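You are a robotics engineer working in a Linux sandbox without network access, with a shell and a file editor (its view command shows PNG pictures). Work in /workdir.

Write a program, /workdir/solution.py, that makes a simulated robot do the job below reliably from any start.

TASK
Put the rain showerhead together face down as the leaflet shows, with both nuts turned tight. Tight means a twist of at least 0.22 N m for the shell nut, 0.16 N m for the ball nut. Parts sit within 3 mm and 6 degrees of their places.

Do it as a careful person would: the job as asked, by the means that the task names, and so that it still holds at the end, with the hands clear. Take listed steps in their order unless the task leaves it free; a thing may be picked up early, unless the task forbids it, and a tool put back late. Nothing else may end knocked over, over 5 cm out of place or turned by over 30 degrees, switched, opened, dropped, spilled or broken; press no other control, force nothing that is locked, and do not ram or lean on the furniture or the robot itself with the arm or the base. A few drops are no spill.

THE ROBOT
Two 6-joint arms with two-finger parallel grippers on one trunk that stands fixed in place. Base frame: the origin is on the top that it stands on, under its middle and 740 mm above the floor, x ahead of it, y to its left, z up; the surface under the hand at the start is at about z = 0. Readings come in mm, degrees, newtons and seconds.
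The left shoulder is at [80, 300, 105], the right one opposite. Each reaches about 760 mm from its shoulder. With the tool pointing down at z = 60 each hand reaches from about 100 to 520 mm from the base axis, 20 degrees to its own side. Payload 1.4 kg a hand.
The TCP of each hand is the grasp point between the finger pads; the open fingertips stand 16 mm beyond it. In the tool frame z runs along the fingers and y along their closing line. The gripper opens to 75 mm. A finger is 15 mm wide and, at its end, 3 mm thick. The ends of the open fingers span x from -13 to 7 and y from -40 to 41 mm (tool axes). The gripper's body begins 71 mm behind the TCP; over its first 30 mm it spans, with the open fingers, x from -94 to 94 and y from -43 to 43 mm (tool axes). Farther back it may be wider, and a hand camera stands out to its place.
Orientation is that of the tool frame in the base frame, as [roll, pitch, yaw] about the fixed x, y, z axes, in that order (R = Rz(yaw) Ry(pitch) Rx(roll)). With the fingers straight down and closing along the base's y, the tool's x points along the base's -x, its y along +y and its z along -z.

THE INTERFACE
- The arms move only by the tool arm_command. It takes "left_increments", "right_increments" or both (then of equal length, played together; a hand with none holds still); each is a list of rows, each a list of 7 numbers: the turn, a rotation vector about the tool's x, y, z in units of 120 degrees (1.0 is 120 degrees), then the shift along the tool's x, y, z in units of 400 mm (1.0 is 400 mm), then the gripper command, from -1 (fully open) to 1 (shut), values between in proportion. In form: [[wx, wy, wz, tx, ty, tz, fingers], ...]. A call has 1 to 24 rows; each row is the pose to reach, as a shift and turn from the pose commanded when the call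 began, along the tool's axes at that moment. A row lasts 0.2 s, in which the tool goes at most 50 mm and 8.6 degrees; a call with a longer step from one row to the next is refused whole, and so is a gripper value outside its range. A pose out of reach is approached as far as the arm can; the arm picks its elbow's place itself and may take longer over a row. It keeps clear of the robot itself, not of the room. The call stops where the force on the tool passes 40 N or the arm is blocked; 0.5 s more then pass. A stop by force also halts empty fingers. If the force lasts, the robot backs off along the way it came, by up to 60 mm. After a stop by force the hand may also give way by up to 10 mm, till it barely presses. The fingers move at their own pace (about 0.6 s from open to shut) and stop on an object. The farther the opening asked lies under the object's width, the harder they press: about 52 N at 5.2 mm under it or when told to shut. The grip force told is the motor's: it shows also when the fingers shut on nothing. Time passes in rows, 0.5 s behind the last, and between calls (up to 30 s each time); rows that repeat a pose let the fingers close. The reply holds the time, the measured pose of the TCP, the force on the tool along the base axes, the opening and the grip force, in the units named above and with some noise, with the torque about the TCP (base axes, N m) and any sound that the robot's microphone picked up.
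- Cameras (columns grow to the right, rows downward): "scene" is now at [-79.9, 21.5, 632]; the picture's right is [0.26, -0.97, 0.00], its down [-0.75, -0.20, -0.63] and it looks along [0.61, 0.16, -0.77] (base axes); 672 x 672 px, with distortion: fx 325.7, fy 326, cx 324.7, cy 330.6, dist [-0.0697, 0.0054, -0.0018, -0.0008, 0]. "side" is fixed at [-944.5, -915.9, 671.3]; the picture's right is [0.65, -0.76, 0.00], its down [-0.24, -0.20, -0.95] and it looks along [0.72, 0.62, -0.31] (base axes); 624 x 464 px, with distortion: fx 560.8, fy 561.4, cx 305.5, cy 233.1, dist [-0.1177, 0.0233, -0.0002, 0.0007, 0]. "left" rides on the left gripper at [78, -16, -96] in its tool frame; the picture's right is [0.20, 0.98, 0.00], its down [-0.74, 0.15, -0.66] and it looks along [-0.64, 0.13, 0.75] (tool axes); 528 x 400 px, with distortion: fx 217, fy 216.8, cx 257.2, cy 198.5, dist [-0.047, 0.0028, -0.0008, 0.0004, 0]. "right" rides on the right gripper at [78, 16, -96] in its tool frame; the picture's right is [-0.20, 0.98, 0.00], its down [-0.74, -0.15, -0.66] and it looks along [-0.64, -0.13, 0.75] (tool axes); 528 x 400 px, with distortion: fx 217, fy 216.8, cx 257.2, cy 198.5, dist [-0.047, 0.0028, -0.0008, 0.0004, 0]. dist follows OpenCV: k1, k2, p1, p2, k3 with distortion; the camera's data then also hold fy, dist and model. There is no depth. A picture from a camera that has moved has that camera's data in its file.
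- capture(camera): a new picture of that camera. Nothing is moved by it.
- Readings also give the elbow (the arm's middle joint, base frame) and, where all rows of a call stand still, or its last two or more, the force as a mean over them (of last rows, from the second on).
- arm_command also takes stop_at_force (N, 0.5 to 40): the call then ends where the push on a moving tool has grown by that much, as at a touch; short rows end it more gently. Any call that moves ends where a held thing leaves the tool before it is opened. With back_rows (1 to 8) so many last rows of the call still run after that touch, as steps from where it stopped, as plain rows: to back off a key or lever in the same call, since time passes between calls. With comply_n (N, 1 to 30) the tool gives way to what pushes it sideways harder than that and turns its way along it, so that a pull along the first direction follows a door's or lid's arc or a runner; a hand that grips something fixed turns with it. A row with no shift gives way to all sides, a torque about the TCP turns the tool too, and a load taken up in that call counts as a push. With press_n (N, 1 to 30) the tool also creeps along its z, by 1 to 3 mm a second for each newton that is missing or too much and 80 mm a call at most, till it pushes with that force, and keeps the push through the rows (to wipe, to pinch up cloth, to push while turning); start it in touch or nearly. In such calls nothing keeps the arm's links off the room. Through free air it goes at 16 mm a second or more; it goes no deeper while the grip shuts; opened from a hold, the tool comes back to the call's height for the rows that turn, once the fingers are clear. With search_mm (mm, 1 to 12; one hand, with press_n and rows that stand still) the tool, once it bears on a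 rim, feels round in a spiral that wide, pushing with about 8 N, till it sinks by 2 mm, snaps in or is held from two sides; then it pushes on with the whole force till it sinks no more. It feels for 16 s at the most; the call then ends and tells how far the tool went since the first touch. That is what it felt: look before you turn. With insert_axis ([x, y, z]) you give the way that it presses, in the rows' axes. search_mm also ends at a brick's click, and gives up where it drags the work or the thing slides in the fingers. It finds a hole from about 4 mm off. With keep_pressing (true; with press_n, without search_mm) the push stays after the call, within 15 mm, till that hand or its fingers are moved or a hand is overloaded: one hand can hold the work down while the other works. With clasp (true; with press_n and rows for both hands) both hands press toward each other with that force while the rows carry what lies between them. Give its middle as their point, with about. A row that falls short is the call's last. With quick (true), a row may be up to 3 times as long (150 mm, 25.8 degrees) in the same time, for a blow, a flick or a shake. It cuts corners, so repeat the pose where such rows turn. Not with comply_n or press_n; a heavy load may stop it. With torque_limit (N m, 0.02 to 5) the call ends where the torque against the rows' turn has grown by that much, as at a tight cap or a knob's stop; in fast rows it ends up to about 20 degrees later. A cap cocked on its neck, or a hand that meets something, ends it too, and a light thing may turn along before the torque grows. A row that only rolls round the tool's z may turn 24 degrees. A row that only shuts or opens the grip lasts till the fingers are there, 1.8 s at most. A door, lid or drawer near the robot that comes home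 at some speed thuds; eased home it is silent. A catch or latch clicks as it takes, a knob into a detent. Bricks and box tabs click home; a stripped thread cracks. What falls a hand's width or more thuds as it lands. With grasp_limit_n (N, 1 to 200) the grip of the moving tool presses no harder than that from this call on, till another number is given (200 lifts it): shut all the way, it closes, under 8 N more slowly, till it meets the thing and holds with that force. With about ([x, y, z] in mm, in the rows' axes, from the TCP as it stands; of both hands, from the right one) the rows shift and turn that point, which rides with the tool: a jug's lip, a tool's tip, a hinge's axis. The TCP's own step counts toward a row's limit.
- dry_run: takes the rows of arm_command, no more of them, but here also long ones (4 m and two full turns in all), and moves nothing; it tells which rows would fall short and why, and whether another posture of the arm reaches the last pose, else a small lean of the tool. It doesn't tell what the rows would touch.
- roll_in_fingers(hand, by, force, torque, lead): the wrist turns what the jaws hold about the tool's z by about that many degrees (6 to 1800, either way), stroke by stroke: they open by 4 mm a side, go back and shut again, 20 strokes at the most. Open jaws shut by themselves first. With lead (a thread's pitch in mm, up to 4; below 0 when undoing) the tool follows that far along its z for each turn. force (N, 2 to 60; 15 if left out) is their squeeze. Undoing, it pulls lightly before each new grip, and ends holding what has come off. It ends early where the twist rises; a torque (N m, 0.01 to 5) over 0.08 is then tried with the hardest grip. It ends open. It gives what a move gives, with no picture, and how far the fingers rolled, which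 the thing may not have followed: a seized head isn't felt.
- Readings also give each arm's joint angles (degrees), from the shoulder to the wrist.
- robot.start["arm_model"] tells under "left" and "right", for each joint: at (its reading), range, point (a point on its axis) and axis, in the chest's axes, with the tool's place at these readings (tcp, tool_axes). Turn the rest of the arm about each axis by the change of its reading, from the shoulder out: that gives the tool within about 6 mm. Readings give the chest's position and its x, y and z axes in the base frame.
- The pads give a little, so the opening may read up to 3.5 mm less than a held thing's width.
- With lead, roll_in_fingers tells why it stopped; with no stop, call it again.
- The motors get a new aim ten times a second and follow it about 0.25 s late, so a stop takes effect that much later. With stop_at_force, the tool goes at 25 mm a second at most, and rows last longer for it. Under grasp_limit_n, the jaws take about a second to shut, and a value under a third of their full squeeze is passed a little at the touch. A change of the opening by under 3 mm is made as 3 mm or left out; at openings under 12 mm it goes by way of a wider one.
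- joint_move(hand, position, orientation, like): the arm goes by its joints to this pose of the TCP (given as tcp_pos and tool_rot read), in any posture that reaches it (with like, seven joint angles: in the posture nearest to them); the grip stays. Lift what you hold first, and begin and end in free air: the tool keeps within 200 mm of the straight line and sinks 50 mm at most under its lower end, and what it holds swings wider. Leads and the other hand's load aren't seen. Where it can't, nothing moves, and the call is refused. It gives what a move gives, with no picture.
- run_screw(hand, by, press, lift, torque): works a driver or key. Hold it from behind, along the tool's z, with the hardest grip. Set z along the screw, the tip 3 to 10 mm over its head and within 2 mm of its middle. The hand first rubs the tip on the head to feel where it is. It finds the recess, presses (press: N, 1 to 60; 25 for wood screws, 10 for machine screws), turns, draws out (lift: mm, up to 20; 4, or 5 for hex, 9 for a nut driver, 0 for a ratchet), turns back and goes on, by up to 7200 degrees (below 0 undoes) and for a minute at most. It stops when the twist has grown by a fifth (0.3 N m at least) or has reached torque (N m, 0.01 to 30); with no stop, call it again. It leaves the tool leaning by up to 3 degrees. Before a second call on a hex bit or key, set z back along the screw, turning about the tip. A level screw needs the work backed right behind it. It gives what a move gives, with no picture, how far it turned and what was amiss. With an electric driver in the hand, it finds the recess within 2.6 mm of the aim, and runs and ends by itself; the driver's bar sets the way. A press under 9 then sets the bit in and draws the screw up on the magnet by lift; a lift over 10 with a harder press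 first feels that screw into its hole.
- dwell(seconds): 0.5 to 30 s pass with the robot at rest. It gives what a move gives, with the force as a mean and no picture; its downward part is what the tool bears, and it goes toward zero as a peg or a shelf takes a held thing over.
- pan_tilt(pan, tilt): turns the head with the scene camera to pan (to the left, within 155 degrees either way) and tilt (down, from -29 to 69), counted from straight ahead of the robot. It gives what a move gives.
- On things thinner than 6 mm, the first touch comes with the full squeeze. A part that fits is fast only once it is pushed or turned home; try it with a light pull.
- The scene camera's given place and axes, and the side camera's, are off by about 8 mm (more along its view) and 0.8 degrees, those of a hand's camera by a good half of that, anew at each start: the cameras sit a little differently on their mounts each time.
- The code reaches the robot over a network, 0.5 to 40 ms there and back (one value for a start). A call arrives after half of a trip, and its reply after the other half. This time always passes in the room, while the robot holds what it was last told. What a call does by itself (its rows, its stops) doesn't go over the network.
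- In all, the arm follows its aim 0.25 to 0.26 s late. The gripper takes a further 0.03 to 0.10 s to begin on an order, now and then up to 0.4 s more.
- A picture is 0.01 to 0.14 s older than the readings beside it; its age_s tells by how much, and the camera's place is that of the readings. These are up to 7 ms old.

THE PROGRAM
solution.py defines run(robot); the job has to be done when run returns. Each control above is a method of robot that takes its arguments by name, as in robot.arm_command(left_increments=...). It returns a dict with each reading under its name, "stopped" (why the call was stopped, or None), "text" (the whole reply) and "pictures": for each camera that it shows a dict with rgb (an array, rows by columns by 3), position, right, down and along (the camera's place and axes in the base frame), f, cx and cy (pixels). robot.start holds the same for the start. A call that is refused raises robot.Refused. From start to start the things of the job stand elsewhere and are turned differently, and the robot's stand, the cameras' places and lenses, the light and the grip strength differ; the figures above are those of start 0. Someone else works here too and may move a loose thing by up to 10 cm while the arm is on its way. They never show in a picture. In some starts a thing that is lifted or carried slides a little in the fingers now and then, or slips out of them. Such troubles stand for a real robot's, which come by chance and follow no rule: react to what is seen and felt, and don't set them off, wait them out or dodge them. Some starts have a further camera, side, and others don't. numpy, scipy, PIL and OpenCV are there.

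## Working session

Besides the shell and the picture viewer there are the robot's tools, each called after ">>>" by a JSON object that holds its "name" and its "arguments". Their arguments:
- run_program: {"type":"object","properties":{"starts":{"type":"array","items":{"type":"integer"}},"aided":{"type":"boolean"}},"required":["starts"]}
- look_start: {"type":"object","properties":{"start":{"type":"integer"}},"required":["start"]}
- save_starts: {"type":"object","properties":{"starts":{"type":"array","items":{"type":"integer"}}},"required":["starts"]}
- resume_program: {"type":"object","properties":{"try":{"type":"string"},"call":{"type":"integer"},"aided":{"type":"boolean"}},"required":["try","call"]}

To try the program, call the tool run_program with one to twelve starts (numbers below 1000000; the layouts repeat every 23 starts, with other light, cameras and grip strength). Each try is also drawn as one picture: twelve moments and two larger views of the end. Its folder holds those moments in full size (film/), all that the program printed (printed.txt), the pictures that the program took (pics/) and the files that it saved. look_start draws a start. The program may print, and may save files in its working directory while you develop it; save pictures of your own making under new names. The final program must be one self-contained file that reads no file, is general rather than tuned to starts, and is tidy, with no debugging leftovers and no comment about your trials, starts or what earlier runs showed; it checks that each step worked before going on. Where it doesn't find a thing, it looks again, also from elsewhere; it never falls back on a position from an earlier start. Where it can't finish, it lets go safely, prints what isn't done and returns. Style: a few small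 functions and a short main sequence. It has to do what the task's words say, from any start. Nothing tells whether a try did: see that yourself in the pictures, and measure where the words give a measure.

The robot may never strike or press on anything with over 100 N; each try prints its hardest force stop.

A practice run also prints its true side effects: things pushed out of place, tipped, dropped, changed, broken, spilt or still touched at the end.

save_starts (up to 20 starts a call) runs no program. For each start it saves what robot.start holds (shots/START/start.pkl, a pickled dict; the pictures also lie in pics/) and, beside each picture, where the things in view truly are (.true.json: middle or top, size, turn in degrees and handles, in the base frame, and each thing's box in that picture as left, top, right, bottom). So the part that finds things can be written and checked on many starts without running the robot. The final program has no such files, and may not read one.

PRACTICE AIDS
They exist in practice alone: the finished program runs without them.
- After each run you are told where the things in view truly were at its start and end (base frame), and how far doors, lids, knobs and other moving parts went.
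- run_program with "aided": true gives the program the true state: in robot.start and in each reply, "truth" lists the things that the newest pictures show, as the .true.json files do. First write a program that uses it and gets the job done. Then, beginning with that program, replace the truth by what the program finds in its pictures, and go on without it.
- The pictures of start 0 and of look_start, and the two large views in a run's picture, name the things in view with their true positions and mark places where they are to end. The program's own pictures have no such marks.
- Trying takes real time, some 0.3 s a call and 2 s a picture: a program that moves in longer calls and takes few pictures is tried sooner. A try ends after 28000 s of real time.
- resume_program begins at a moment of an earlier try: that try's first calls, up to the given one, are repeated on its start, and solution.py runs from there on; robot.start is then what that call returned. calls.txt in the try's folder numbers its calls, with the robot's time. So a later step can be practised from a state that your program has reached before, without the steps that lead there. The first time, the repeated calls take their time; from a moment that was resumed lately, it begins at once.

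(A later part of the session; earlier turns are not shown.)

```bash
cd /workdir && cat src/c_vision.py src/d_world.py
```

```text
from b_shapes import *

# ---------------------------------------------------------------- pictures

HUES = {"red": (3, 11), "orange": (21, 10), "brass": (37, 12), "yellow": (44, 12),
        "green": (122, 35), "blue": (203, 25)}


def sample(image, pixels, how=cv2.INTER_LINEAR):
    flat = np.float32(pixels).reshape(len(pixels), -1, 2)
    values = cv2.remap(image, flat, None, how, borderMode=cv2.BORDER_REPLICATE)
    return values.reshape(pixels.shape[:-1] + image.shape[2:])


def ramp(value, low, high):
    return np.clip((value - low) / (high - low), 0, 1)


class Picture:
    """A camera picture with the grey of the table made neutral, and its edge directions."""

    def __init__(self, data):
        self.focal = np.array([data["f"], data.get("fy", data["f"])])
        self.centre = np.array([data["cx"], data["cy"]])
        self.lens = np.array(data.get("dist", [0.0] * 5), float)
        rgb = np.float32(data["rgb"])
        self.size = np.array(rgb.shape[1::-1])
        some = cv2.resize(rgb, (48, 48), interpolation=cv2.INTER_AREA).reshape(-1, 3) + 1
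        dark = some[some.sum(1) <= np.median(some.sum(1))]
        self.rgb = rgb / np.median(dark / dark.mean(1, keepdims=True), axis=0)
        self.soft = cv2.GaussianBlur(self.rgb, (0, 0), 0.8)
        dx, dy = (cv2.Sobel(self.soft, -1, *order, scale=1 / 8) for order in ((1, 0), (0, 1)))
        tensor = [cv2.transform(product, np.full((1, 3), 1 / 3)) for product in (dx * dx, dy * dy, dx * dy)]
        xx, yy, xy = (cv2.GaussianBlur(t, (0, 0), 0.7) for t in tensor)
        self.grain = max(np.sqrt(np.percentile((xx + yy)[::4, ::4], 35)), 0.3)
        self.slope = np.sqrt(xx + yy)
        self.directions = np.dstack([xx - yy, 2 * xy]) / (xx + yy + (3 * self.grain) ** 2)[..., None]

    def project(self, points):
        x, y = np.clip(points[:, :2] / np.maximum(points[:, 2:], 1), -1.8, 1.8).T
        k1, k2, p1, p2, k3 = self.lens
        s = x * x + y * y
        radial = 1 + s * (k1 + s * (k2 + s * k3)) + 2 * (p1 * y + p2 * x)
        return np.c_[x * radial + p2 * s, y * radial + p1 * s] * self.focal + self.centre

    def ray(self, pixel):
        flat = ((pixel - self.centre) / self.focal).reshape(1, 1, 2)
        return unit(np.r_[cv2.undistortPoints(flat, np.eye(3), self.lens).ravel(), 1])

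    def shows(self, points, border=4):
        pixels = self.project(points)
        return (points[:, 2] > 20) & np.all((pixels > border) & (pixels < self.size - border), axis=1)

    def marks(self, T, marks):
        """Where marks appear, and the direction across them."""
        pixels = self.project(apply(T, marks[:, :3]))
        along = unit(self.project(apply(T, marks[:, :3] + 0.1 * marks[:, 3:6])) - pixels)
        return pixels, along[:, ::-1] * [1, -1]

    def likeness(self, colour, pixels):
        """From 0 to 1: how well the picture has this colour at rows of pixels."""
        hue, saturation, value = cv2.split(cv2.cvtColor(sample(self.soft, pixels), cv2.COLOR_RGB2HSV))
        if colour == "white":
            return ramp(value, 90, 140) * ramp(saturation, 0.4, 0.25)
        if colour == "black":
            return ramp(value, 110, 75)
        middle, width = HUES[colour]
        return ramp(np.abs(wrap(hue - middle)), 1.5 * width, 0.7 * width) * ramp(saturation, 0.15, 0.3)

    def offsets(self, pixels, across, looks, reach):
        """For each mark: how far across it the best match lies, and how clear that is."""
        steps = np.arange(-6.5, 6.6, 0.5)
        line = pixels[:, None] + steps[:, None] * across[:, None]
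        beside = (across[:, ::-1] * [1, -1])[:, None] * 0.8
        strip = sum(sample(self.rgb, line + k * beside, cv2.INTER_CUBIC) for k in (-1, 0, 1)) / 3
        slope = norm(ndimage.gaussian_filter1d(strip, 1.3, axis=1, order=1)) * 2 / np.sqrt(3)
        grey = strip.mean(2)
        ridge = ndimage.gaussian_filter1d(grey, 1.6, axis=1) - ndimage.gaussian_filter1d(grey, 3.5, axis=1)
        response = np.choose(looks.astype(int)[:, None], [slope, ridge, -ridge])[:, 3:-3]
        before, here, after = response[:, :-2], response[:, 1:-1], response[:, 2:]
        peaks = np.maximum(here, 0) * (here >= before) * (here > after)
        best = np.arange(len(pixels)), (peaks * np.exp(-(steps[4:-4] / reach) ** 2)).argmax(1)
        between = (after - before)[best] / np.maximum((2 * here - before - after)[best], 1e-6) / 4
        clarity = peaks[best] ** 2 / (peaks[best] ** 2 + (4 * self.grain) ** 2)
        return steps[4:-4][best[1]] + np.clip(between, -0.25, 0.25), clarity

    def slide(self, T, marks, spread, colour=None, surface=()):
        """T moved across the picture, within its spread, to where the marks match best; and their score."""
        middle = marks[:, :3].mean(0, keepdims=True)
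        centre = apply(T, middle)
        pixel = self.project(centre)[0]
        moves = np.array([self.project(apply(nudged(T, d), middle))[0] - pixel for d in np.eye(6)])
        spread = moves.T @ spread @ moves + np.eye(2)
        wide, high = np.minimum(3.5 * np.sqrt(np.diag(spread)), 45).astype(int)
        shifts = np.mgrid[-wide:wide + 1, -high:high + 1].reshape(2, -1).T
        distance = np.sum(shifts @ np.linalg.inv(spread) * shifts, axis=1)
        keep = (distance < 13) & ((shifts.sum(1) % 2 == 0) | (len(shifts) < 600))
        shifts, distance = shifts[keep], distance[keep]
        lines = marks[marks[:, 6] != DARK_LINE]
        pixels, across = self.marks(T, lines[::len(lines) // 120 + 1] if len(lines) else marks)
        x, y = across.T
        found = sample(self.directions, pixels[:, None] + shifts)
        score = np.einsum("msk,mk->s", found, np.c_[x * x - y * y, 2 * x * y]) / len(pixels)
        if colour and len(surface):
            score += 0.6 * (self.likeness(colour, self.project(apply(T, surface))[:, None] + shifts).mean(0) - 1)
        best = np.argmax(score - 0.012 * distance)
        return pose(self.ray(pixel + shifts[best]) * norm(centre) - centre[0]) @ T, score[best]

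    def refine(self, T, marks, expected, spread):
        """Fits T to the marks' matches. Gives it with what they tell of it, and the share that agrees."""
        prior = np.linalg.inv(spread + np.diag([0.3] * 3 + [0.1] * 3))
        for reach in (3.0, 2.5, 2.0, 1.5, 1.5, None):
            pixels, across = self.marks(T, marks)
            offsets, clarity = self.offsets(pixels, across, marks[:, 6], reach or 1.5)
            shifted = [self.project(apply(T, marks[:, :3] + axis)) - pixels for axis in np.eye(3) * 0.1]
            pull = np.einsum("amk,mk->ma", shifted, across) * 10
            slopes = np.c_[pull, np.radians(np.cross(marks[:, :3], pull))]
            weights = clarity / (1 + (offsets / (0.33 * (reach or 1.5))) ** 2)
            weighted = slopes.T * weights / (0.3 ** 2 * (1 + weights.sum() / 20))
            information, tug = weighted @ slopes, weighted @ offsets
            if reach:
                T = nudged(T, np.linalg.solve(information + prior, tug + prior @ difference(T, expected)))
        change = difference(expected, T)
        return SimpleNamespace(T=T, information=information, tug=tug, marks=marks, surprise=change @ prior @ change,
                               agreement=np.mean(clarity * (np.abs(offsets) < 0.8)))
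from c_vision import *

# ------------------------------------------------- what is known, and how well
# One Kalman filter holds the arms' errors, the cameras' mounts and the parts' poses.


def carried(T):
    """Takes a small shift and turn from T's own axes to those of its parent."""
    R = T[:3, :3]
    A = np.kron(np.eye(2), R)
    A[:3, 3:] = np.radians(np.cross(T[:3, 3], R.T).T)
    return A


class Body:
    """Something whose pose T is counted from its parent: the room, a hand or the plate."""

    def __init__(self, world, T, sigmas, parent=None):
        self.world, self.T, self.parent = world, T, parent
        self.slot = world.add(self, sigmas)

    def pose(self):
        return self.parent.pose() @ self.T if self.parent else self.T

    def position(self):
        return self.pose()[:3, 3]

    def hangs_from(self, other):
        return self.parent is other or bool(self.parent and self.parent.hangs_from(other))

    def adjust(self, change):
        self.T = nudged(self.T, change)

    def freedom(self):
        return np.eye(6)

    def motions(self):
        """How the body moves in the room with each unknown of the filter."""
        J = self.parent.motions() if self.parent else np.zeros((6, len(self.world.spread)))
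        J[:, self.slot] += carried(self.pose()) @ self.freedom()
        return J

    def seen_from(self, other=None):
        """Its pose as counted from another body, and how that changes with each unknown."""
        T, J = self.pose(), self.motions()
        if other is None:
            return T, carried(inverse(T)) @ J
        return inverse(other.pose()) @ T, carried(inverse(T)) @ (J - other.motions())

    def loosen(self, sigmas):
        self.world.spread[self.slot, self.slot] += np.diag(np.square(sigmas))

    def loosen_along(self, change):
        self.world.spread[self.slot, self.slot] += np.outer(change, change)

    def reset(self, T, sigmas, parent=None):
        self.T, self.parent = T, parent
        self.world.spread[self.slot] = self.world.spread[:, self.slot] = 0
        self.loosen(sigmas)

    def attach(self, parent):
        F = np.eye(len(self.world.spread))
        self.T, F[self.slot] = self.seen_from(parent)
        self.parent, self.world.spread = parent, F @ self.world.spread @ F.T

    def assume(self, other, T, sigmas):
        """Takes in that the body is at T from the other, within sigmas along and about its own axes."""
        self.world.learn(self, other, T, np.diag(np.asarray(sigmas, float) ** -2))


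class Part(Body):
    def __init__(self, world, name):
        super().__init__(world, np.eye(4), np.zeros(6))
        self.name, self.shape, self.known, self.squash = name, SHAPES[name], False, 0.0

    def forget(self):
        self.known, self.squash = False, 0.0
        self.reset(self.pose(), np.zeros(6))

    def squashed(self, marks):
        """The marks as the fingers, which close along y, press them out of shape."""
        across = self.T[1, :3]
        return marks - np.outer((marks[:, :3] - self.shape.middle) @ across * self.squash, np.r_[across, 0, 0, 0, 0])


class World:
    def __init__(self):
        self.bodies, self.spread = [], np.zeros((0, 0))
        self.arms, self.done, self.doubts = [], [], []
        self.parts = [Part(self, name) for name in SHAPES for _ in range(6 if name == "nozzle pad" else 1)]
        self.plate = self.parts[0]

    def assembly(self):
        return [self.plate] + [part for part in self.parts if part.parent is self.plate]

    def missing(self):
        return [part for part in self.parts if not part.known]

    def add(self, body, sigmas):
        self.bodies.append(body)
        self.spread = block_diag(self.spread, np.diag(np.square(sigmas)))
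        return slice(len(self.spread) - len(sigmas), len(self.spread))

    def learn(self, body, other, T, information, tug=0):
        """Takes in that the body was found at T as counted from the other."""
        done = np.zeros(len(self.spread))
        for _ in range(3):
            expected, H = body.seen_from(other)
            gain = self.spread @ H.T @ np.linalg.inv(np.eye(6) + information @ H @ self.spread @ H.T)
            change = gain @ (information @ (difference(expected, T) + H @ done) + tug) - done
            for each in self.bodies:
                each.adjust(change[each.slot])
            done += change
            if np.abs(change).max() < 0.7:
                break
        spread = self.spread - gain @ information @ (H @ self.spread)
        self.spread = (spread + spread.T) / 2

    def solids(self):
        solids = [(part.pose(), part.shape) for part in self.parts if part.known]
        for arm in self.arms:
            solids += [(arm.pose() @ pose([0, side * arm.gap / 2, 0]), FINGERS[side]) for side in FINGERS]
            solids += [(arm.pose(), PALM), (np.eye(4), arm.links())]
        return solids

    def in_sight(self, picture, camera, points):
        C = camera.pose()
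        free = picture.shows(apply(inverse(C), points))
        for T, solid in self.solids():
            if free.any():
                free[free] = ~solid.hides(*(apply(inverse(T), p) for p in (points[free], C[:3, 3])))
        return free

    def match(self, picture, camera, part, guesses=((0,) * 6,)):
        """Fits the part to the picture near where it is expected; None if too little of it shows."""
        expected, H = part.seen_from(camera)
        spread, shape, tries = H @ self.spread @ H.T, part.shape, []
        if not picture.shows(apply(expected, [shape.middle]), -shape.radius / 2)[0]:
            return None
        for T in [nudged(expected, guess) for guess in guesses]:
            marks = shape.outline(inverse(T)[:3, 3])
            free = self.in_sight(picture, camera, apply(camera.pose() @ T, np.vstack([marks[:, :3], shape.points])))
            marks, surface = part.squashed(marks[free[:len(marks)]]), shape.points[free[len(marks):]]
            if len(marks) >= 14:
                tries.append((*picture.slide(T, marks, spread, shape.colour, surface), marks, surface))
        if not tries:
            return None
        T, score, marks, surface = max(tries, key=lambda each: each[1])
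        found = picture.refine(T, marks, expected, spread)
        found.score = score
        depth = np.r_[inverse(found.T)[:3, 3] * (0.002 + part.squash / 5), 0, 0, 0]
        blur = np.eye(6) + found.information @ np.outer(depth, depth)
        found.information, found.tug = np.linalg.solve(blur, found.information), np.linalg.solve(blur, found.tug)
        found.colour = 1.0
        if shape.colour and len(surface):
            found.colour = picture.likeness(shape.colour, picture.project(apply(found.T, surface))[None]).mean()
        return found

    def observe(self, picture, camera, parts):
        """Learns from each of the parts that the picture shows where expected, and gives those."""
        seen = []
        for part in parts:
            found = self.match(picture, camera, part)
            if found and found.agreement > 0.42 and found.colour > 0.5 and found.surprise < 25:
                self.learn(part, camera, found.T, found.information, found.tug)
                seen.append(part)
        return seen
```

```bash
cd /workdir && cat src/e_arm.py
```

```text
from d_world import *

# -------------------------------------------------------------------- arms

FRICTION = np.array([0.4, 0.38, 0.55, 0.75, 0.6, 0.6])    # how far a joint trails its aim
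BINDING = np.array([0, 0.08, 0.08, 0.5, 0.5, 0.5])        # and how much farther for each N m
STIFFNESS = np.repeat([1.4, 0.175], 3)                    # N m for each degree short of its aim
OFFSET = np.array([0.7, 0.7, 1.0, 3.5, 2.0, 4.0])         # how far its zero may be out
SAG = np.array([0, 0.04, 0.04, 0.35, 0.7, 0.3])           # how far it gives for each N m
BACKLASH = np.array([0.11, 0.04, 0, 0.05, 0.09, 0.09])
WANDER = np.array([0.08, 0.06, 0.06, 0.1, 0.1, 0.1])      # what these leave unexplained
FIXTURES = [(0, 0, 50, 700)] + [(x, y, 72, 150) for x, y, _ in BASES.values()]    # x, y, radius, height


class Trouble(Exception):
    """A step did not work out."""


def camera_pose(data):
    U, _, V = np.linalg.svd(np.array([data["right"], data["down"], data["along"]], float).T)
    return pose(data["position"], U @ V)


def eased(start, end, pace=1.0):
    """A path between two sets of joint angles that starts and ends gently."""
    distance = norm(forward(end)[:3, 3] - forward(start)[:3, 3])
    count = int(max(distance / 40, np.abs(end - start).max() / 9, norm(difference(forward(start), forward(end))[3:]) / 10) / pace) + 2
    return [start + (end - start) * (1 - np.cos(np.pi * (k + 1) / count)) / 2 for k in range(count)]


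class Arm(Body):
    """An arm; as a body it is the tool frame, where it truly is."""

    def __init__(self, world, robot, hand):
        self.robot, self.hand, self.base = robot, hand, BASES[hand]
        self.inward = -np.sign(self.base[1])
        foot = Body(world, pose(self.base, turn([0.15, -0.9, 0])), [12, 8, 5, 0.3, 0.4, 0.1])
        super().__init__(world, np.eye(4), np.r_[OFFSET, SAG / 2 + 0.02, [0.04] * 6, WANDER], foot)
        self.errors = np.array([np.zeros(6), SAG, -BACKLASH, np.zeros(6)])
        self.lead, self.least_kick = np.array([-FRICTION, FRICTION]), np.array([[1.3, 1.1]] * 2)
        self.q = self.aim = self.angles(robot.start)
        self.side, self.fingers, self.load = np.zeros(6), -1.0, None
        self.read(robot.start)
        mount = inverse(pose(self.base) @ forward(self.q)) @ camera_pose(robot.start["pictures"][hand])
        self.camera = Body(world, mount, [3.5, 3.5, 7, 0.35, 0.35, 0.35], self)
        world.arms.append(self)

    def angles(self, reply):
        R = Rotation.from_euler("xyz", reply[self.hand + "_tool_rot"], degrees=True).as_matrix()
        return joints_for(pose(reply[self.hand + "_tcp_pos"] - self.base, R))

    def read(self, reply):
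        q = self.angles(reply)
        kept = 0.95 * np.exp(-np.abs(q - self.q) / 15)
        scale = np.ones(len(self.world.spread))
        scale[self.slot][-6:] = kept
        self.world.spread *= np.outer(scale, scale)
        self.errors[3] *= kept
        self.loosen(np.r_[np.zeros(18), WANDER * np.sqrt(1 - kept ** 2)])
        self.side, self.q = self.causes(q)[2], q
        self.gap, self.squeeze = reply[self.hand + "_finger_gap"], reply[self.hand + "_gripper_force"]
        self.adjust(np.zeros(24))

    def causes(self, q):
        return np.array([np.ones(6), gravity_torques(q), np.clip(self.side + (q - self.q) / 0.2, -1, 1), np.ones(6)])

    def true_angles(self, q):
        return q + np.sum(self.errors * self.causes(q), axis=0)

    def adjust(self, change):
        self.errors += change.reshape(4, 6)
        self.T = forward(self.true_angles(self.q))

    def freedom(self):
        q = self.true_angles(self.q)
        J = np.array([difference(self.T, forward(q + step)) for step in np.eye(6) * 0.01]).T * 100
        return np.hstack([J * cause for cause in self.causes(self.q)])

    def pose_at(self, q):
        return self.parent.T @ forward(self.true_angles(q))

    def joints_to(self, T):
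        wanted = joints_for(inverse(self.parent.T) @ T)
        q = wanted - (self.true_angles(self.q) - self.q)
        return q + wanted - self.true_angles(q)

    def look(self, *parts):
        """Takes a picture and learns from the parts; gives those that were found."""
        self.picture = Picture(self.robot.capture(camera=self.hand)["pictures"][self.hand])
        return self.world.observe(self.picture, self.camera, parts)

    def links(self):
        joints = np.vstack([np.zeros(3), chain(self.q)[0][:4]]) + self.base
        joints = np.vstack([joints, apply(self.pose(), [(-44, 0, -105), (70, 0, -120)])])
        centres = np.linspace(joints[:-1], joints[1:], 8).reshape(-1, 3)
        return Balls(np.c_[centres, np.tile([55, 48, 48, 42, 42, 25], 8)])

    def room(self, q, gap=None, ignore=()):
        """The least distance from the hand at q, and what it holds, to anything else."""
        balls = gripper_balls(self.gap if gap is None else gap)
        if self.load:
            rim = apply(self.load.T, circle(self.load.shape.radius * 0.9, 0)[::2, :3])
            balls = np.vstack([balls, np.c_[rim, np.zeros(len(rim))], np.r_[self.load.T[:3, 3], 0]])
        centres, radii = apply(self.pose_at(q), balls[:, :3]), balls[:, 3]
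        posts = list(FIXTURES)
        for part in self.world.parts:
            if part.known and part not in ignore and not part.hangs_from(self):
                x, y, z = part.position()
                posts += [(x, y, radius, z + height) for radius, height in part.shape.tiers]
        posts = np.array(posts)
        beside, above = norm(centres[:, None, :2] - posts[:, :2]) - posts[:, 2], centres[:, 2:] - posts[:, 3]
        limbs = np.c_[np.linspace(*chain(q)[0][:2], 8) + self.base, np.full(8, 50)]
        for other in self.world.arms:
            if other is not self and other not in ignore:
                theirs = gripper_balls(other.gap)
                limbs = np.vstack([limbs, np.c_[apply(other.pose(), theirs[:, :3]), theirs[:, 3] + 60]])
        to_limbs = (norm(centres[radii > 0, None] - limbs[:, :3]) - limbs[:, 3]).min(1) - radii[radii > 0]
        to_table = centres[:, 2] + 25 * (balls[:, 2] > -40)
        return min(to_limbs.min(), (np.minimum(np.maximum(beside, above).min(1), to_table) - radii).min())

    def call(self, control, **arguments):
        reply = getattr(self.robot, control)(**arguments)
        for arm in self.world.arms:
            arm.read(reply)
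        return reply

    def set_aim(self, aim):
        """Aims at joint angles outright, whatever the arm was aiming at before."""
        T = pose(self.base) @ forward(aim)
        angles = Rotation.from_matrix(T[:3, :3]).as_euler("xyz", degrees=True)
        self.call("joint_move", hand=self.hand, position=T[:3, 3].tolist(), orientation=angles.tolist())
        self.aim = aim

    def play(self, aims, **options):
        aims = np.clip(aims, JOINT_LOW, JOINT_HIGH)
        for chunk in np.array_split(aims, (len(aims) + 23) // 24):
            steps = np.array([difference(forward(self.aim), forward(q)) for q in chunk])
            rows = np.c_[steps[:, 3:] / 120, steps[:, :3] / 400, np.full(len(steps), self.fingers)]
            reply = self.call("arm_command", **{self.hand + "_increments": rows.tolist()}, **options)
            self.aim = chunk[-1]
            if reply["stopped"] or "out of reach" in reply["text"]:
                self.set_aim(self.q)
                raise Trouble(f"the {self.hand} arm stopped: {reply['stopped'] or 'out of reach'}")

    def led(self, q, sides):
        """The aim that takes the joints to q when they come from these sides."""
        return q + self.lead.mean(0) + sides * (np.ptp(self.lead, axis=0) / 2 + BINDING * np.abs(gravity_torques(q)))

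    def follow(self, path, free=True):
        """Goes through joint angles, leading each joint by its friction; in free air that is learnt anew."""
        path = np.vstack([self.q, path])
        steps = np.diff(path, axis=0)
        sides = np.sign(steps) * (np.ptp(path, axis=0) > 0.25)
        aims = [self.led(path[0], 0.6 * sides[0]), *map(self.led, path[1:], sides)]
        self.play(aims + aims[-1:], quick=True)
        if free:
            trail = self.aim - self.q - np.outer([-1, 1], BINDING * np.abs(gravity_torques(self.q)))
            moved = self.q - path[-min(len(path), 5)]
            self.lead += 0.3 * (trail - self.lead) * [moved < -0.3, moved > 0.3]
            self.lead = np.clip([np.minimum(self.lead[0], trail[0] + 0.2), np.maximum(self.lead[1], trail[1] - 0.2)], -2, 2)

    def straight(self, T, pace=12.0, free=True):
        start = self.pose()
        change = difference(start, T)
        count = int(max(norm(change[:3]) / pace, norm(change[3:]) / 6)) + 2
        self.follow([self.joints_to(nudged(start, change * (k + 1) / count)) for k in range(count)], free)

    def lifted(self, q, height):
        """Joint angles with the TCP at least that high: straight above, or else by leaning back."""
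        T = forward(q)
        rise = height - T[2, 3]
        if rise < 5:
            return q
        above = joints_for(raised(T, rise))
        if spare_travel(above) > 3 and above[2] > 25:
            return above
        return self.lifted(q - [0, 4, 0, 1, 0, 0], height)

    def drawn_in(self, q):
        """Joint angles with the hand near enough to the arm's foot to swing round."""
        T = forward(q)
        excess = norm(T[:2, 3]) - 345
        return joints_for(pose(-heading(bearing(T[:3, 3])) * excess) @ T) if excess > 45 else q

    def travel(self, T):
        """Goes to T over whatever is in the way."""
        goal = self.joints_to(T)
        needed = min(18, self.room(self.q) - 2, self.room(goal) - 2)
        hanging = self.position()[2] - self.load.position()[2] if self.load else TIP[2]
        far, swings = norm((T - self.pose())[:2, 3]) > 50, abs(goal[0] - self.q[0]) > 12
        for height in (0, 52, 75, 100, 125, 150, 175)[int(far):]:
            high = [self.lifted(q, height + hanging) for q in (self.q, goal)]
            stops = [self.q, high[0], *(map(self.drawn_in, high) if far and swings else ()), high[1], goal]
            legs = [(a, b) for a, b in zip(stops, stops[1:]) if a is not b]
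            if all(self.room(q) >= needed for a, b in legs for q in np.linspace(a, b, 2 * len(eased(a, b)))):
                break
        self.follow([q for a, b in legs for q in eased(a, b, 0.6 if self.load else 1)])

    def wrist_correction(self, T, point):
        """The turns of shoulder, wrist pitch and wrist yaw that take a point of the tool to where T has it."""
        here = apply(self.pose(), point)
        q = self.true_angles(self.q)
        J = np.array([apply(self.parent.T @ forward(q + 0.1 * np.eye(6)[j]), point) - here for j in (1, 3, 4)]).T * 10
        turns = np.linalg.solve(J, apply(T, point) - here)
        return turns, turns * norm(J.T)

    def poise(self, T, point, height, tolerance):
        """Waits that high over T, so that the shoulder alone brings the point down on its place."""
        for attempt in range(14):
            turns, misses = self.wrist_correction(T, point)
            goal = self.pose_at(self.joints_to(T) - [0, height * turns[0] / misses[0], 0, 0, 0, 0])
            askew = np.abs(difference(self.pose(), goal)[3:]).max()
            if attempt < 4 and (askew > 1.5 or abs(misses[0] - height) > 2 + height / 5 or norm(misses[1:]) > 5):
                self.straight(goal)
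            elif np.abs(misses[1:]).max() > tolerance:
                self.nudge(np.clip(turns[1:], -0.8, 0.8) * (np.abs(misses[1:]) > 0.7 * tolerance))
            else:
                break

    def nudge(self, turns):
        """Pitches and yaws the wrist a little. A joint can't creep, so it gets a short kick."""
        start, still, sides = self.pose(), self.led(self.q, 0), np.sign(turns)
        which = (sides > 0).astype(int), [0, 1]
        kick = np.r_[0, 0, 0, sides * self.least_kick[which] + 2.3 * turns, 0]
        self.play([still, still + kick, still], quick=True)
        short = (turns + self.wrist_correction(start, TIP)[0][1:]) * sides
        self.least_kick[which] = np.clip(self.least_kick[which] + np.clip(1.5 * short, -0.3, 0.3), 0.5, 2.5)

    def height_over(self, T, point):
        return (apply(self.pose(), point) - apply(T, point))[2]

    def dip(self, T, point, beyond=0.0):
        """Lowers the shoulder till the point is as low as T has it, or beyond; gives the height left."""
        turns, misses = self.wrist_correction(raised(T, -beyond), point)
        self.follow([self.q + [0, turns[0] * share, 0, 0, 0, 0] for share in (0.4, 0.75, 1)], free=not beyond)
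        return self.height_over(T, point)

    def rise(self, height):
        """Goes straight up, as far as it can, till the TCP is that high."""
        for lift in np.arange(height - self.position()[2], 3, -5):
            if spare_travel(self.joints_to(raised(self.pose(), lift))) > 0:
                return self.straight(raised(self.pose(), lift))

    def pressing(self, q, point, force):
        """How far the aim has to lie beyond q for a point of the tool to press down with that force."""
        heights = [apply(self.pose_at(q + step), point)[2] for step in np.eye(7, 6)]
        return -force * np.degrees(np.subtract(heights[:6], heights[6])) / 1000 / STIFFNESS

    def relax(self):
        self.play(np.linspace(self.aim, self.led(self.q, 0), 4)[1:], quick=True)

    def press(self, T, point, force):
        """Presses down toward T and eases off; gives the height left."""
        q = self.joints_to(T)
        self.play(np.linspace(self.aim, self.led(q, 0) + self.pressing(q, point, force), 6)[[1, 2, 3, 4, 5, 5]], quick=True)
        left = self.height_over(T, point)
        self.relax()
        return left

    def open(self, gap=75.0):
        self.fingers = 1 - min(gap, 75) / 37.5
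        self.play([self.aim] * 2)

    def shut(self, force):
        self.fingers = 1.0
        self.play([self.aim] * 3, grasp_limit_n=force)


def rest(arm):
    facing = -5 * arm.inward
    T = pointing(arm.base + heading(facing) * 190 + UP * 140, facing, 10)
    if norm(T[:3, 3] - arm.position()) > 20:
        arm.travel(T)
```

```bash
cd /workdir && cat src/f_survey.py src/g_handling.py
```

```text
from e_arm import *

# ---------------------------------------------------------- finding things

CELL = 3.0
TABLE = np.moveaxis(np.mgrid[-90:930:CELL, -870:990:CELL, 0:1][..., 0], 0, 2)
FROM_BASE = np.min([norm(TABLE - base) for base in BASES.values()], axis=0)

# The share of its marks that has to agree before a patch is taken for the part.
PROOF = {"face plate": 0.44, "jet ring": 0.56, "spreader disc": 0.64, "back shell": 0.7,
         "shell nut": 0.7, "ball seat": 0.68, "ball joint": 0.55, "ball nut": 0.65, "inlet strainer": 0.48}

# Outlooks for a hand's camera: the arm's swing and the hand's twist toward the middle, its lean and its reach.
NEAR_OUTLOOKS = [(15, 20, 0, 230), (40, -40, 5, 230), (25, 50, 20, 260), (-5, -25, 15, 270)]
FAR_OUTLOOKS = [(-30, 0, 10, 200), (-70, 0, 10, 200), (-70, 80, 0, 190), (-20, 95, 0, 190), (5, 0, 30, 340),
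                (50, 50, 0, 200), (50, -95, 0, 190), (0, -95, 0, 190)]


class Head(Body):
    """The head with the scene camera."""

    def __init__(self, world, robot):
        super().__init__(world, np.eye(4), np.zeros(6))
        self.robot, self.camera = robot, Body(world, np.eye(4), [6, 6, 10, 0.6, 0.6, 0.6], self)

    def look(self, *parts):
        data = self.robot.capture(camera="scene")["pictures"]["scene"]
        self.reset(camera_pose(data), [1, 1, 1, 0.1, 0.1, 0.1])
        self.picture = Picture(data)
        return self.world.observe(self.picture, self.camera, parts)


def calibrate_mount(arm):
    """Finds how the camera sits on the hand from the outline of the fingers, held up against the room."""
    facing = 15 * arm.inward
    arm.follow(eased(arm.q, joints_for(pointing(heading(facing) * 230 + UP * 330, facing, 65))))
    for depths in (np.arange(-18, 19, 3), [0]):
        arm.look()
        expected, H = arm.seen_from(arm.camera)
        spread = H @ arm.world.spread @ H.T
        marks = mirrored(FINGER_EDGES + np.eye(7)[1] * arm.gap / 2)
        tries = [arm.picture.slide(raised(expected, depth), marks, spread) for depth in depths]
        found = arm.picture.refine(max(tries, key=lambda each: each[1])[0], marks, expected, spread)
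        if found.agreement > 0.6:
            arm.world.learn(arm, arm.camera, found.T, found.information, found.tug)


def ring_mean(image, inner, outer):
    reach = int(outer / CELL) + 1
    distance = np.hypot(*np.mgrid[-reach:reach + 1, -reach:reach + 1]) * CELL
    kernel = ramp(distance, outer + 1.5, outer - 1.5) * ramp(distance, inner - 2, inner + 1)
    return cv2.filter2D(np.float32(image), -1, kernel / kernel.sum())


def clearance(world, places, but=None):
    """How far places on the table are from the nearest thing."""
    things = FIXTURES + [(*part.position()[:2], part.shape.radius, 0) for part in world.parts
                         if part.known and part.parent is None and part is not but]
    return np.min([norm(places - [x, y, 0]) - radius for x, y, radius, _ in things], axis=0)


def patches(eye, shape):
    """The likeliest places for a part, with a score: patches of its size and colour with bare table round them."""
    picture, height = eye.picture, min(0.7 * shape.height, 20) if shape.radius < 30 else 7
    points = apply(inverse(eye.camera.pose()), TABLE.reshape(-1, 3) + UP * height)
    shown = (picture.shows(points) & (norm(points) < (3 + shape.radius / 75) * picture.focal[0])).reshape(FROM_BASE.shape)
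    pixels = picture.project(points).reshape(*shown.shape, 2)
    _, saturation, value = cv2.split(cv2.cvtColor(sample(picture.soft, pixels), cv2.COLOR_RGB2HSV))
    level = np.median(np.r_[value[shown & (FROM_BASE < 500) & (TABLE[..., 0] > 100)], 60])
    grey, bright = ramp(saturation, 0.3, 0.15) * shown, ramp(value / level, 1.4, 1.9)
    bare = grey * (1 - bright)
    if shape.colour == "black":
        like = ramp(value * ring_mean(bare, 30, 50) / (ring_mean(value * bare, 30, 50) + 0.01), 0.97, 0.8) * bare
    elif shape.colour:
        like = picture.likeness(shape.colour, pixels) * shown
    else:
        like = np.maximum(bright, ramp(sample(picture.slope, pixels) / level, 0.04, 0.1)) * cv2.erode(grey, np.ones((3, 3)))
        like *= cv2.dilate(bright * grey, np.ones((int(shape.radius / 2) | 1,) * 2))
    rim = shape.radius + 4 + height * 0.8
    inside = ring_mean(like, shape.profile[:, 0].min() * (height < 10), 24 if shape.slab else shape.radius)
    around = ring_mean(bare * (1 - like), rim, rim + 12) / np.maximum(ring_mean(shown, rim, rim + 12), 0.7)
    score = np.minimum(inside, 0.5 + inside / 3) * ramp(around, 0.3, 1) * (FROM_BASE < 870)
    peaks = (score == ndimage.maximum_filter(score, int(shape.radius / CELL) + 9)) & (score > 0.25)
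    peaks[peaks] = clearance(eye.world, TABLE[peaks]) > shape.radius / 3
    peaks[peaks] = eye.world.in_sight(picture, eye.camera, TABLE[peaks] + UP * height)
    best = np.argsort(-score[peaks])[:8 if shape.slab else 4]
    return zip(score[peaks][best], TABLE[peaks][best])


def try_at(eye, part, place):
    """Fits a part that is not found yet to the picture, as standing near a place."""
    period, loose = part.shape.period, 2 + part.shape.radius / 12
    part.reset(inverse(eye.camera.pose()) @ upright(place), [loose, loose, 1, 1, 1, period], eye.camera)
    part.loosen_along(np.r_[inverse(part.T)[:3, 3] * 0.015, 0, 0, 0])
    part.known = True
    yaws = np.arange(0, period or 1, 12) - period / 2
    found = part.world.match(eye.picture, eye.camera, part, np.outer(yaws, np.eye(6)[5]))
    part.forget()
    return found


def discover(eye):
    """Looks in the eye's newest picture for the parts that are not found yet."""
    world, finds = eye.world, []
    for name, part in {part.name: part for part in world.missing()}.items():
        for score, place in patches(eye, part.shape):
            found = try_at(eye, part, place)
            if found and found.colour > 0.5 and len(found.marks) > 0.45 * len(part.shape.marks):
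                doubts = sum(name == other and norm(place - where) < 25 for other, where in world.doubts)
                finds.append((found.agreement - PROOF.get(name, 0.55) + min(score - 0.65, 0) / 2 - 0.1 * doubts, name, found))
    for merit, name, found in sorted(finds, key=lambda each: -each[0]):
        part = next((part for part in world.missing() if part.name == name), None)
        T = eye.camera.pose() @ found.T
        if merit > 0 and part and clearance(world, T[:3, 3]) > part.shape.radius / 3:
            part.reset(upright(T[:3, 3] * [1, 1, 0], bearing(T[:3, 0])), [50, 50, 0.1, 0.05, 0.05, 20 * bool(part.shape.period)])
            part.known = True
            world.learn(part, eye.camera, found.T, found.information, found.tug)


def scan(eye):
    """Takes a picture, gets its bearings from the parts that it knows, and looks for the others."""
    def order(part):
        return part.shape.colour not in HUES, part.name == "nozzle pad", norm(part.position() - eye.camera.position())

    eye.look(*sorted((part for part in eye.world.parts if part.known and part.parent is None and
                      (order(part)[2] < 520 or isinstance(eye, Head) and not order(part)[0])), key=order))
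    discover(eye)


def scan_from_head(world, pans=(5, 45, -35)):
    for pan in pans:
        if world.missing():
            world.arms[0].call("pan_tilt", pan=pan, tilt=52)
            scan(world.head)


def scan_from_hand(arm, swing, twist, lean, reach):
    arm.fingers = -1.0
    arm.travel(pointing(arm.base + heading(swing * arm.inward) * reach + UP * 150, (swing + twist) * arm.inward, lean))
    scan(arm)


def search(world):
    """Looks from more and more places till every part is found."""
    for arm in world.arms:
        rest(arm)
    scan_from_head(world)
    for arm in world.arms:
        for outlook in FAR_OUTLOOKS + NEAR_OUTLOOKS:
            if world.missing():
                scan_from_hand(arm, *outlook)
                scan_from_head(world, [-35 * arm.inward])
        rest(arm)


def survey(world):
    """Finds the parts, and by them how far the arms' readings are out."""
    starts = [arm.position() for arm in world.arms]
    for arm in world.arms:
        arm.set_aim(arm.q - [0, 4, 0, 0, 0, 0])
        calibrate_mount(arm)
        rest(arm)
    scan_from_head(world)
    for arm in world.arms:
        for outlook in NEAR_OUTLOOKS:
            scan_from_hand(arm, *outlook)
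        rest(arm)
    search(world)
    corners = [part.position() for part in world.parts if part.known] + starts + list(BASES.values())
    world.table = ConvexHull(np.array(corners)[:, :2]).equations
from f_survey import *

# ---------------------------------------------------------------- handling

WORK_SPOT = np.array([230.0, 0.0, 0.0])    # both hands reach it from straight above
LOOSE = 1e3

# How a part is held: its width there, the height of the fingertips, the force,
# how much wider the fingers open for it, and how far beside its axis they close.
Grip = namedtuple("Grip", "width height force play beside", defaults=(20, 0))
GRIPS = {
    "face plate": Grip(26, 56, 45), "jet ring": Grip(48, 3, 6), "nozzle pad": Grip(12.5, 10.5, 6),
    "spreader disc": Grip(39.7, 5.5, 30), "stem seal": Grip(7, 2.8, 10, 10, 15.4), "back shell": Grip(42, 25, 40),
    "shell nut": Grip(42, 3.5, 50), "flow limiter": Grip(18, 6, 15), "ball seat": Grip(25.8, 2, 10),
    "ball joint": Grip(20.6, 23, 25), "ball nut": Grip(35, 12, 50), "inlet strainer": Grip(19, 9.5, 15),
}
SOFTNESS = {"jet ring": 0.003, "nozzle pad": 0.009}    # share of the width for each newton
Grasp = namedtuple("Grasp", "cost facing lean arm")


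def other_arm(arm):
    return next(each for each in arm.world.arms if each is not arm)


def awkwardness(arm, T, gap=None, ignore=()):
    """How near the pose is to the joints' ends or to other things; over 100 it won't do."""
    q = arm.joints_to(T)
    spare = min(spare_travel(q), (q[2] - 12) / 6)
    if spare < 1:
        return 1000 - spare
    room = arm.room(q, gap, [*ignore, *arm.world.arms])
    return 3 * max(8 - spare, 0) + 3 * max(10 - room, 0) + 100 * (room < 0) + abs(q[5]) / 10 + abs(q[4]) / 5


def grasp_pose(part, facing, lean):
    """The tool pose that holds an upright part, and the point of the tool that lies on its axis."""
    grip = GRIPS[part.name]
    pinch = TIP + [lean / 12, grip.beside, 0]
    height = grip.height + (5.7 - pinch[0]) * np.sin(np.radians(lean))
    return pointing(apply(part.pose(), UP * height), facing, lean) @ pose(-pinch), pinch


def choose_grasp(part, leans, later):
    """The grasp that suits best, both here and, as later(arm, held) rates it, where the part goes."""
    gap, best = GRIPS[part.name].width + GRIPS[part.name].play, Grasp(200, 0, 0, None)
    for arm in part.world.arms:
        way = part.position() - arm.base
        for lean in leans:
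            for twist in sorted(range(-105, 106, 15), key=abs):
                T = grasp_pose(part, bearing(way) + twist, lean)[0]
                cost = abs(lean - leans[0]) / 2 + norm(way) / 40 + 30 * (norm(way) > 330 + 4 * lean)
                if cost < best.cost:
                    cost += awkwardness(arm, T, gap, part.world.assembly() if part.parent else [part])
                if cost < best.cost:
                    cost += later(arm, inverse(T) @ part.pose())
                if cost < best.cost:
                    best = Grasp(cost, bearing(way) + twist, lean, arm)
    return best


def landmarks(part):
    """The things near a part by which a camera gets its bearings."""
    if part.parent or part is part.world.plate:
        return [each for each in part.world.assembly() if each is not part]
    others = [each for each in part.world.parts if each.known and each.parent is None and each is not part]
    return sorted(others, key=lambda each: norm(each.position() - part.position()))[:4]


def sight(arm, part):
    """Finds the part in the hand's newest picture, about where it is thought to be."""
    for slack in (3, 9):
        part.loosen([slack, slack, 0.5, 0, 0, 2 * slack * bool(part.shape.period)])
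        if arm.world.observe(arm.picture, arm.camera, [part]):
            return
    arm.world.doubts.append((part.name, part.position()))
    part.forget()
    raise Trouble(f"the {part.name} is not where it was")


def close_on(arm, part, facing, lean):
    T, pinch = grasp_pose(part, facing, lean)
    arm.poise(T, pinch, 6, 0.8)
    for _ in range(3):
        if arm.dip(raised(T, -0.5), pinch) < 1.8:
            break
    arm.shut(GRIPS[part.name].force)
    if not grips(arm, part):
        raise Trouble(f"the fingers did not close on the {part.name}")


def grips(arm, part):
    return max(GRIPS[part.name].width - 8, 2) < arm.gap < GRIPS[part.name].width + 1.5


def pick(part, grasp):
    _, facing, lean, arm = grasp
    grip = GRIPS[part.name]
    rest(other_arm(arm))
    arm.fingers = -1.0
    T = grasp_pose(part, facing, lean)[0]
    arm.travel(arm.pose_at(arm.lifted(arm.joints_to(T), part.position()[2] + part.shape.height + 45)))
    arm.look(*landmarks(part) * int(arm.q[2] > 55))
    sight(arm, part)
    arm.fingers = 1 - (grip.width + grip.play) / 37.5
    arm.poise(*grasp_pose(part, facing, lean), 6, 5)
    arm.look()
    sight(arm, part)
    close_on(arm, part, facing, lean)
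    part.attach(arm)
    arm.load = part
    part.loosen([1, 1, 0.5, 2, 2, 2])
    part.squash = SOFTNESS.get(part.name, 0) * arm.squeeze
    is_centred(arm, part)
    arm.follow(eased(arm.q, arm.lifted(arm.q, arm.T[2, 3] + 35)))
    check_load(arm)
    return arm


def is_centred(arm, part):
    """Takes in that the fingers have brought the part midway between them."""
    grip, across = GRIPS[part.name], part.T[1, :3]
    contact = UP * (grip.height + 3)
    slope = np.r_[across, np.radians(np.cross(contact, across))] / 0.4
    arm.world.learn(part, arm, part.T, np.outer(slope, slope), -slope * (apply(part.T, contact)[1] - grip.beside) / 0.4)


def check_load(arm):
    """Sees how the part sits in the fingers, in which it may have slid."""
    part = arm.load
    arm.look()
    for slack in (0.5, 2, 5):
        for motion in ([1, 0, 0, 0, 0, 0], [0, 0, 1, 0, 0, 0], [0, 0, 0, 0, 2, 0]):
            part.loosen_along(carried(inverse(part.T) @ pose(0.7 * TIP)) @ motion * slack)
        if grips(arm, part) and arm.world.observe(arm.picture, arm.camera, [part]):
            return
    raise Trouble(f"the {part.name} is not in the hand")


def let_go(arm, parent=None):
    part, arm.load = arm.load, None
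    part.attach(parent)
    part.squash = 0.0
    part.loosen([1, 1, 1.5, 2, 2, 2])
    arm.open(GRIPS[part.name].width + 0.7 * GRIPS[part.name].play)


def holding(arm, T):
    """The tool pose that has the held part at T, and the point of the tool under the part's middle."""
    return T @ inverse(arm.load.T), arm.load.T[:3, 3]


def best_yaw(arm, part, held, place):
    """The cost and the yaw at which a part, held like this, is best set down at a place."""
    return min((awkwardness(arm, upright(place, yaw) @ inverse(held), GRIPS[part.name].width + 15, [part]), yaw)
               for yaw in range(0, 360, 20))


def set_down(arm, place):
    part = arm.load
    T = upright(place, best_yaw(arm, part, part.T, place)[1])
    arm.travel(holding(arm, raised(T, 25))[0])
    check_load(arm)
    arm.poise(*holding(arm, T), 6, 5)
    arm.dip(*holding(arm, T), beyond=2)
    let_go(arm)
    flat = upright(part.position() * [1, 1, 0], bearing(part.T[:3, 0]))
    part.assume(None, flat, [LOOSE, LOOSE, 0.1, 0.05, 0.05, LOOSE])
    arm.rise(part.shape.height + 45)
    arm.look()
    sight(arm, part)


def free_spot(arm, part):
    """The cost and the place of a spot on the table that is free, handy and out of the way."""
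    world, radius = arm.world, part.shape.radius
    places = np.array([arm.base + heading(swing) * reach for reach in range(215, 380, 15) for swing in range(-90, 91, 4)])
    room = np.minimum(clearance(world, places, part), norm(places - WORK_SPOT) - 100) - radius
    outside = (places[:, :2] @ world.table[:, :2].T + world.table[:, 2]).max(1) + radius - 30
    costs = (np.maximum(55 - room, 0) + 100 * (room < 10) + 3 * np.maximum(outside, 0)
             + np.abs(norm(places - arm.base) - 280) / 8 + norm(places - part.position()) / 60)
    return costs.min(), places[costs.argmin()]


def move(part, spots):
    """Moves a part on the table; spots gives each arm's cost and place for it."""
    def later(arm, held):
        return spots[arm][0] + best_yaw(arm, part, held, spots[arm][1])[0]

    grasp = choose_grasp(part, (15, 25, 0, 35, 42, 47, 55), later)
    if not grasp.arm:
        raise Trouble(f"the {part.name} is out of reach")
    set_down(pick(part, grasp), spots[grasp.arm][1])


def put_aside(part):
    move(part, {arm: free_spot(arm, part) for arm in part.world.arms})
```

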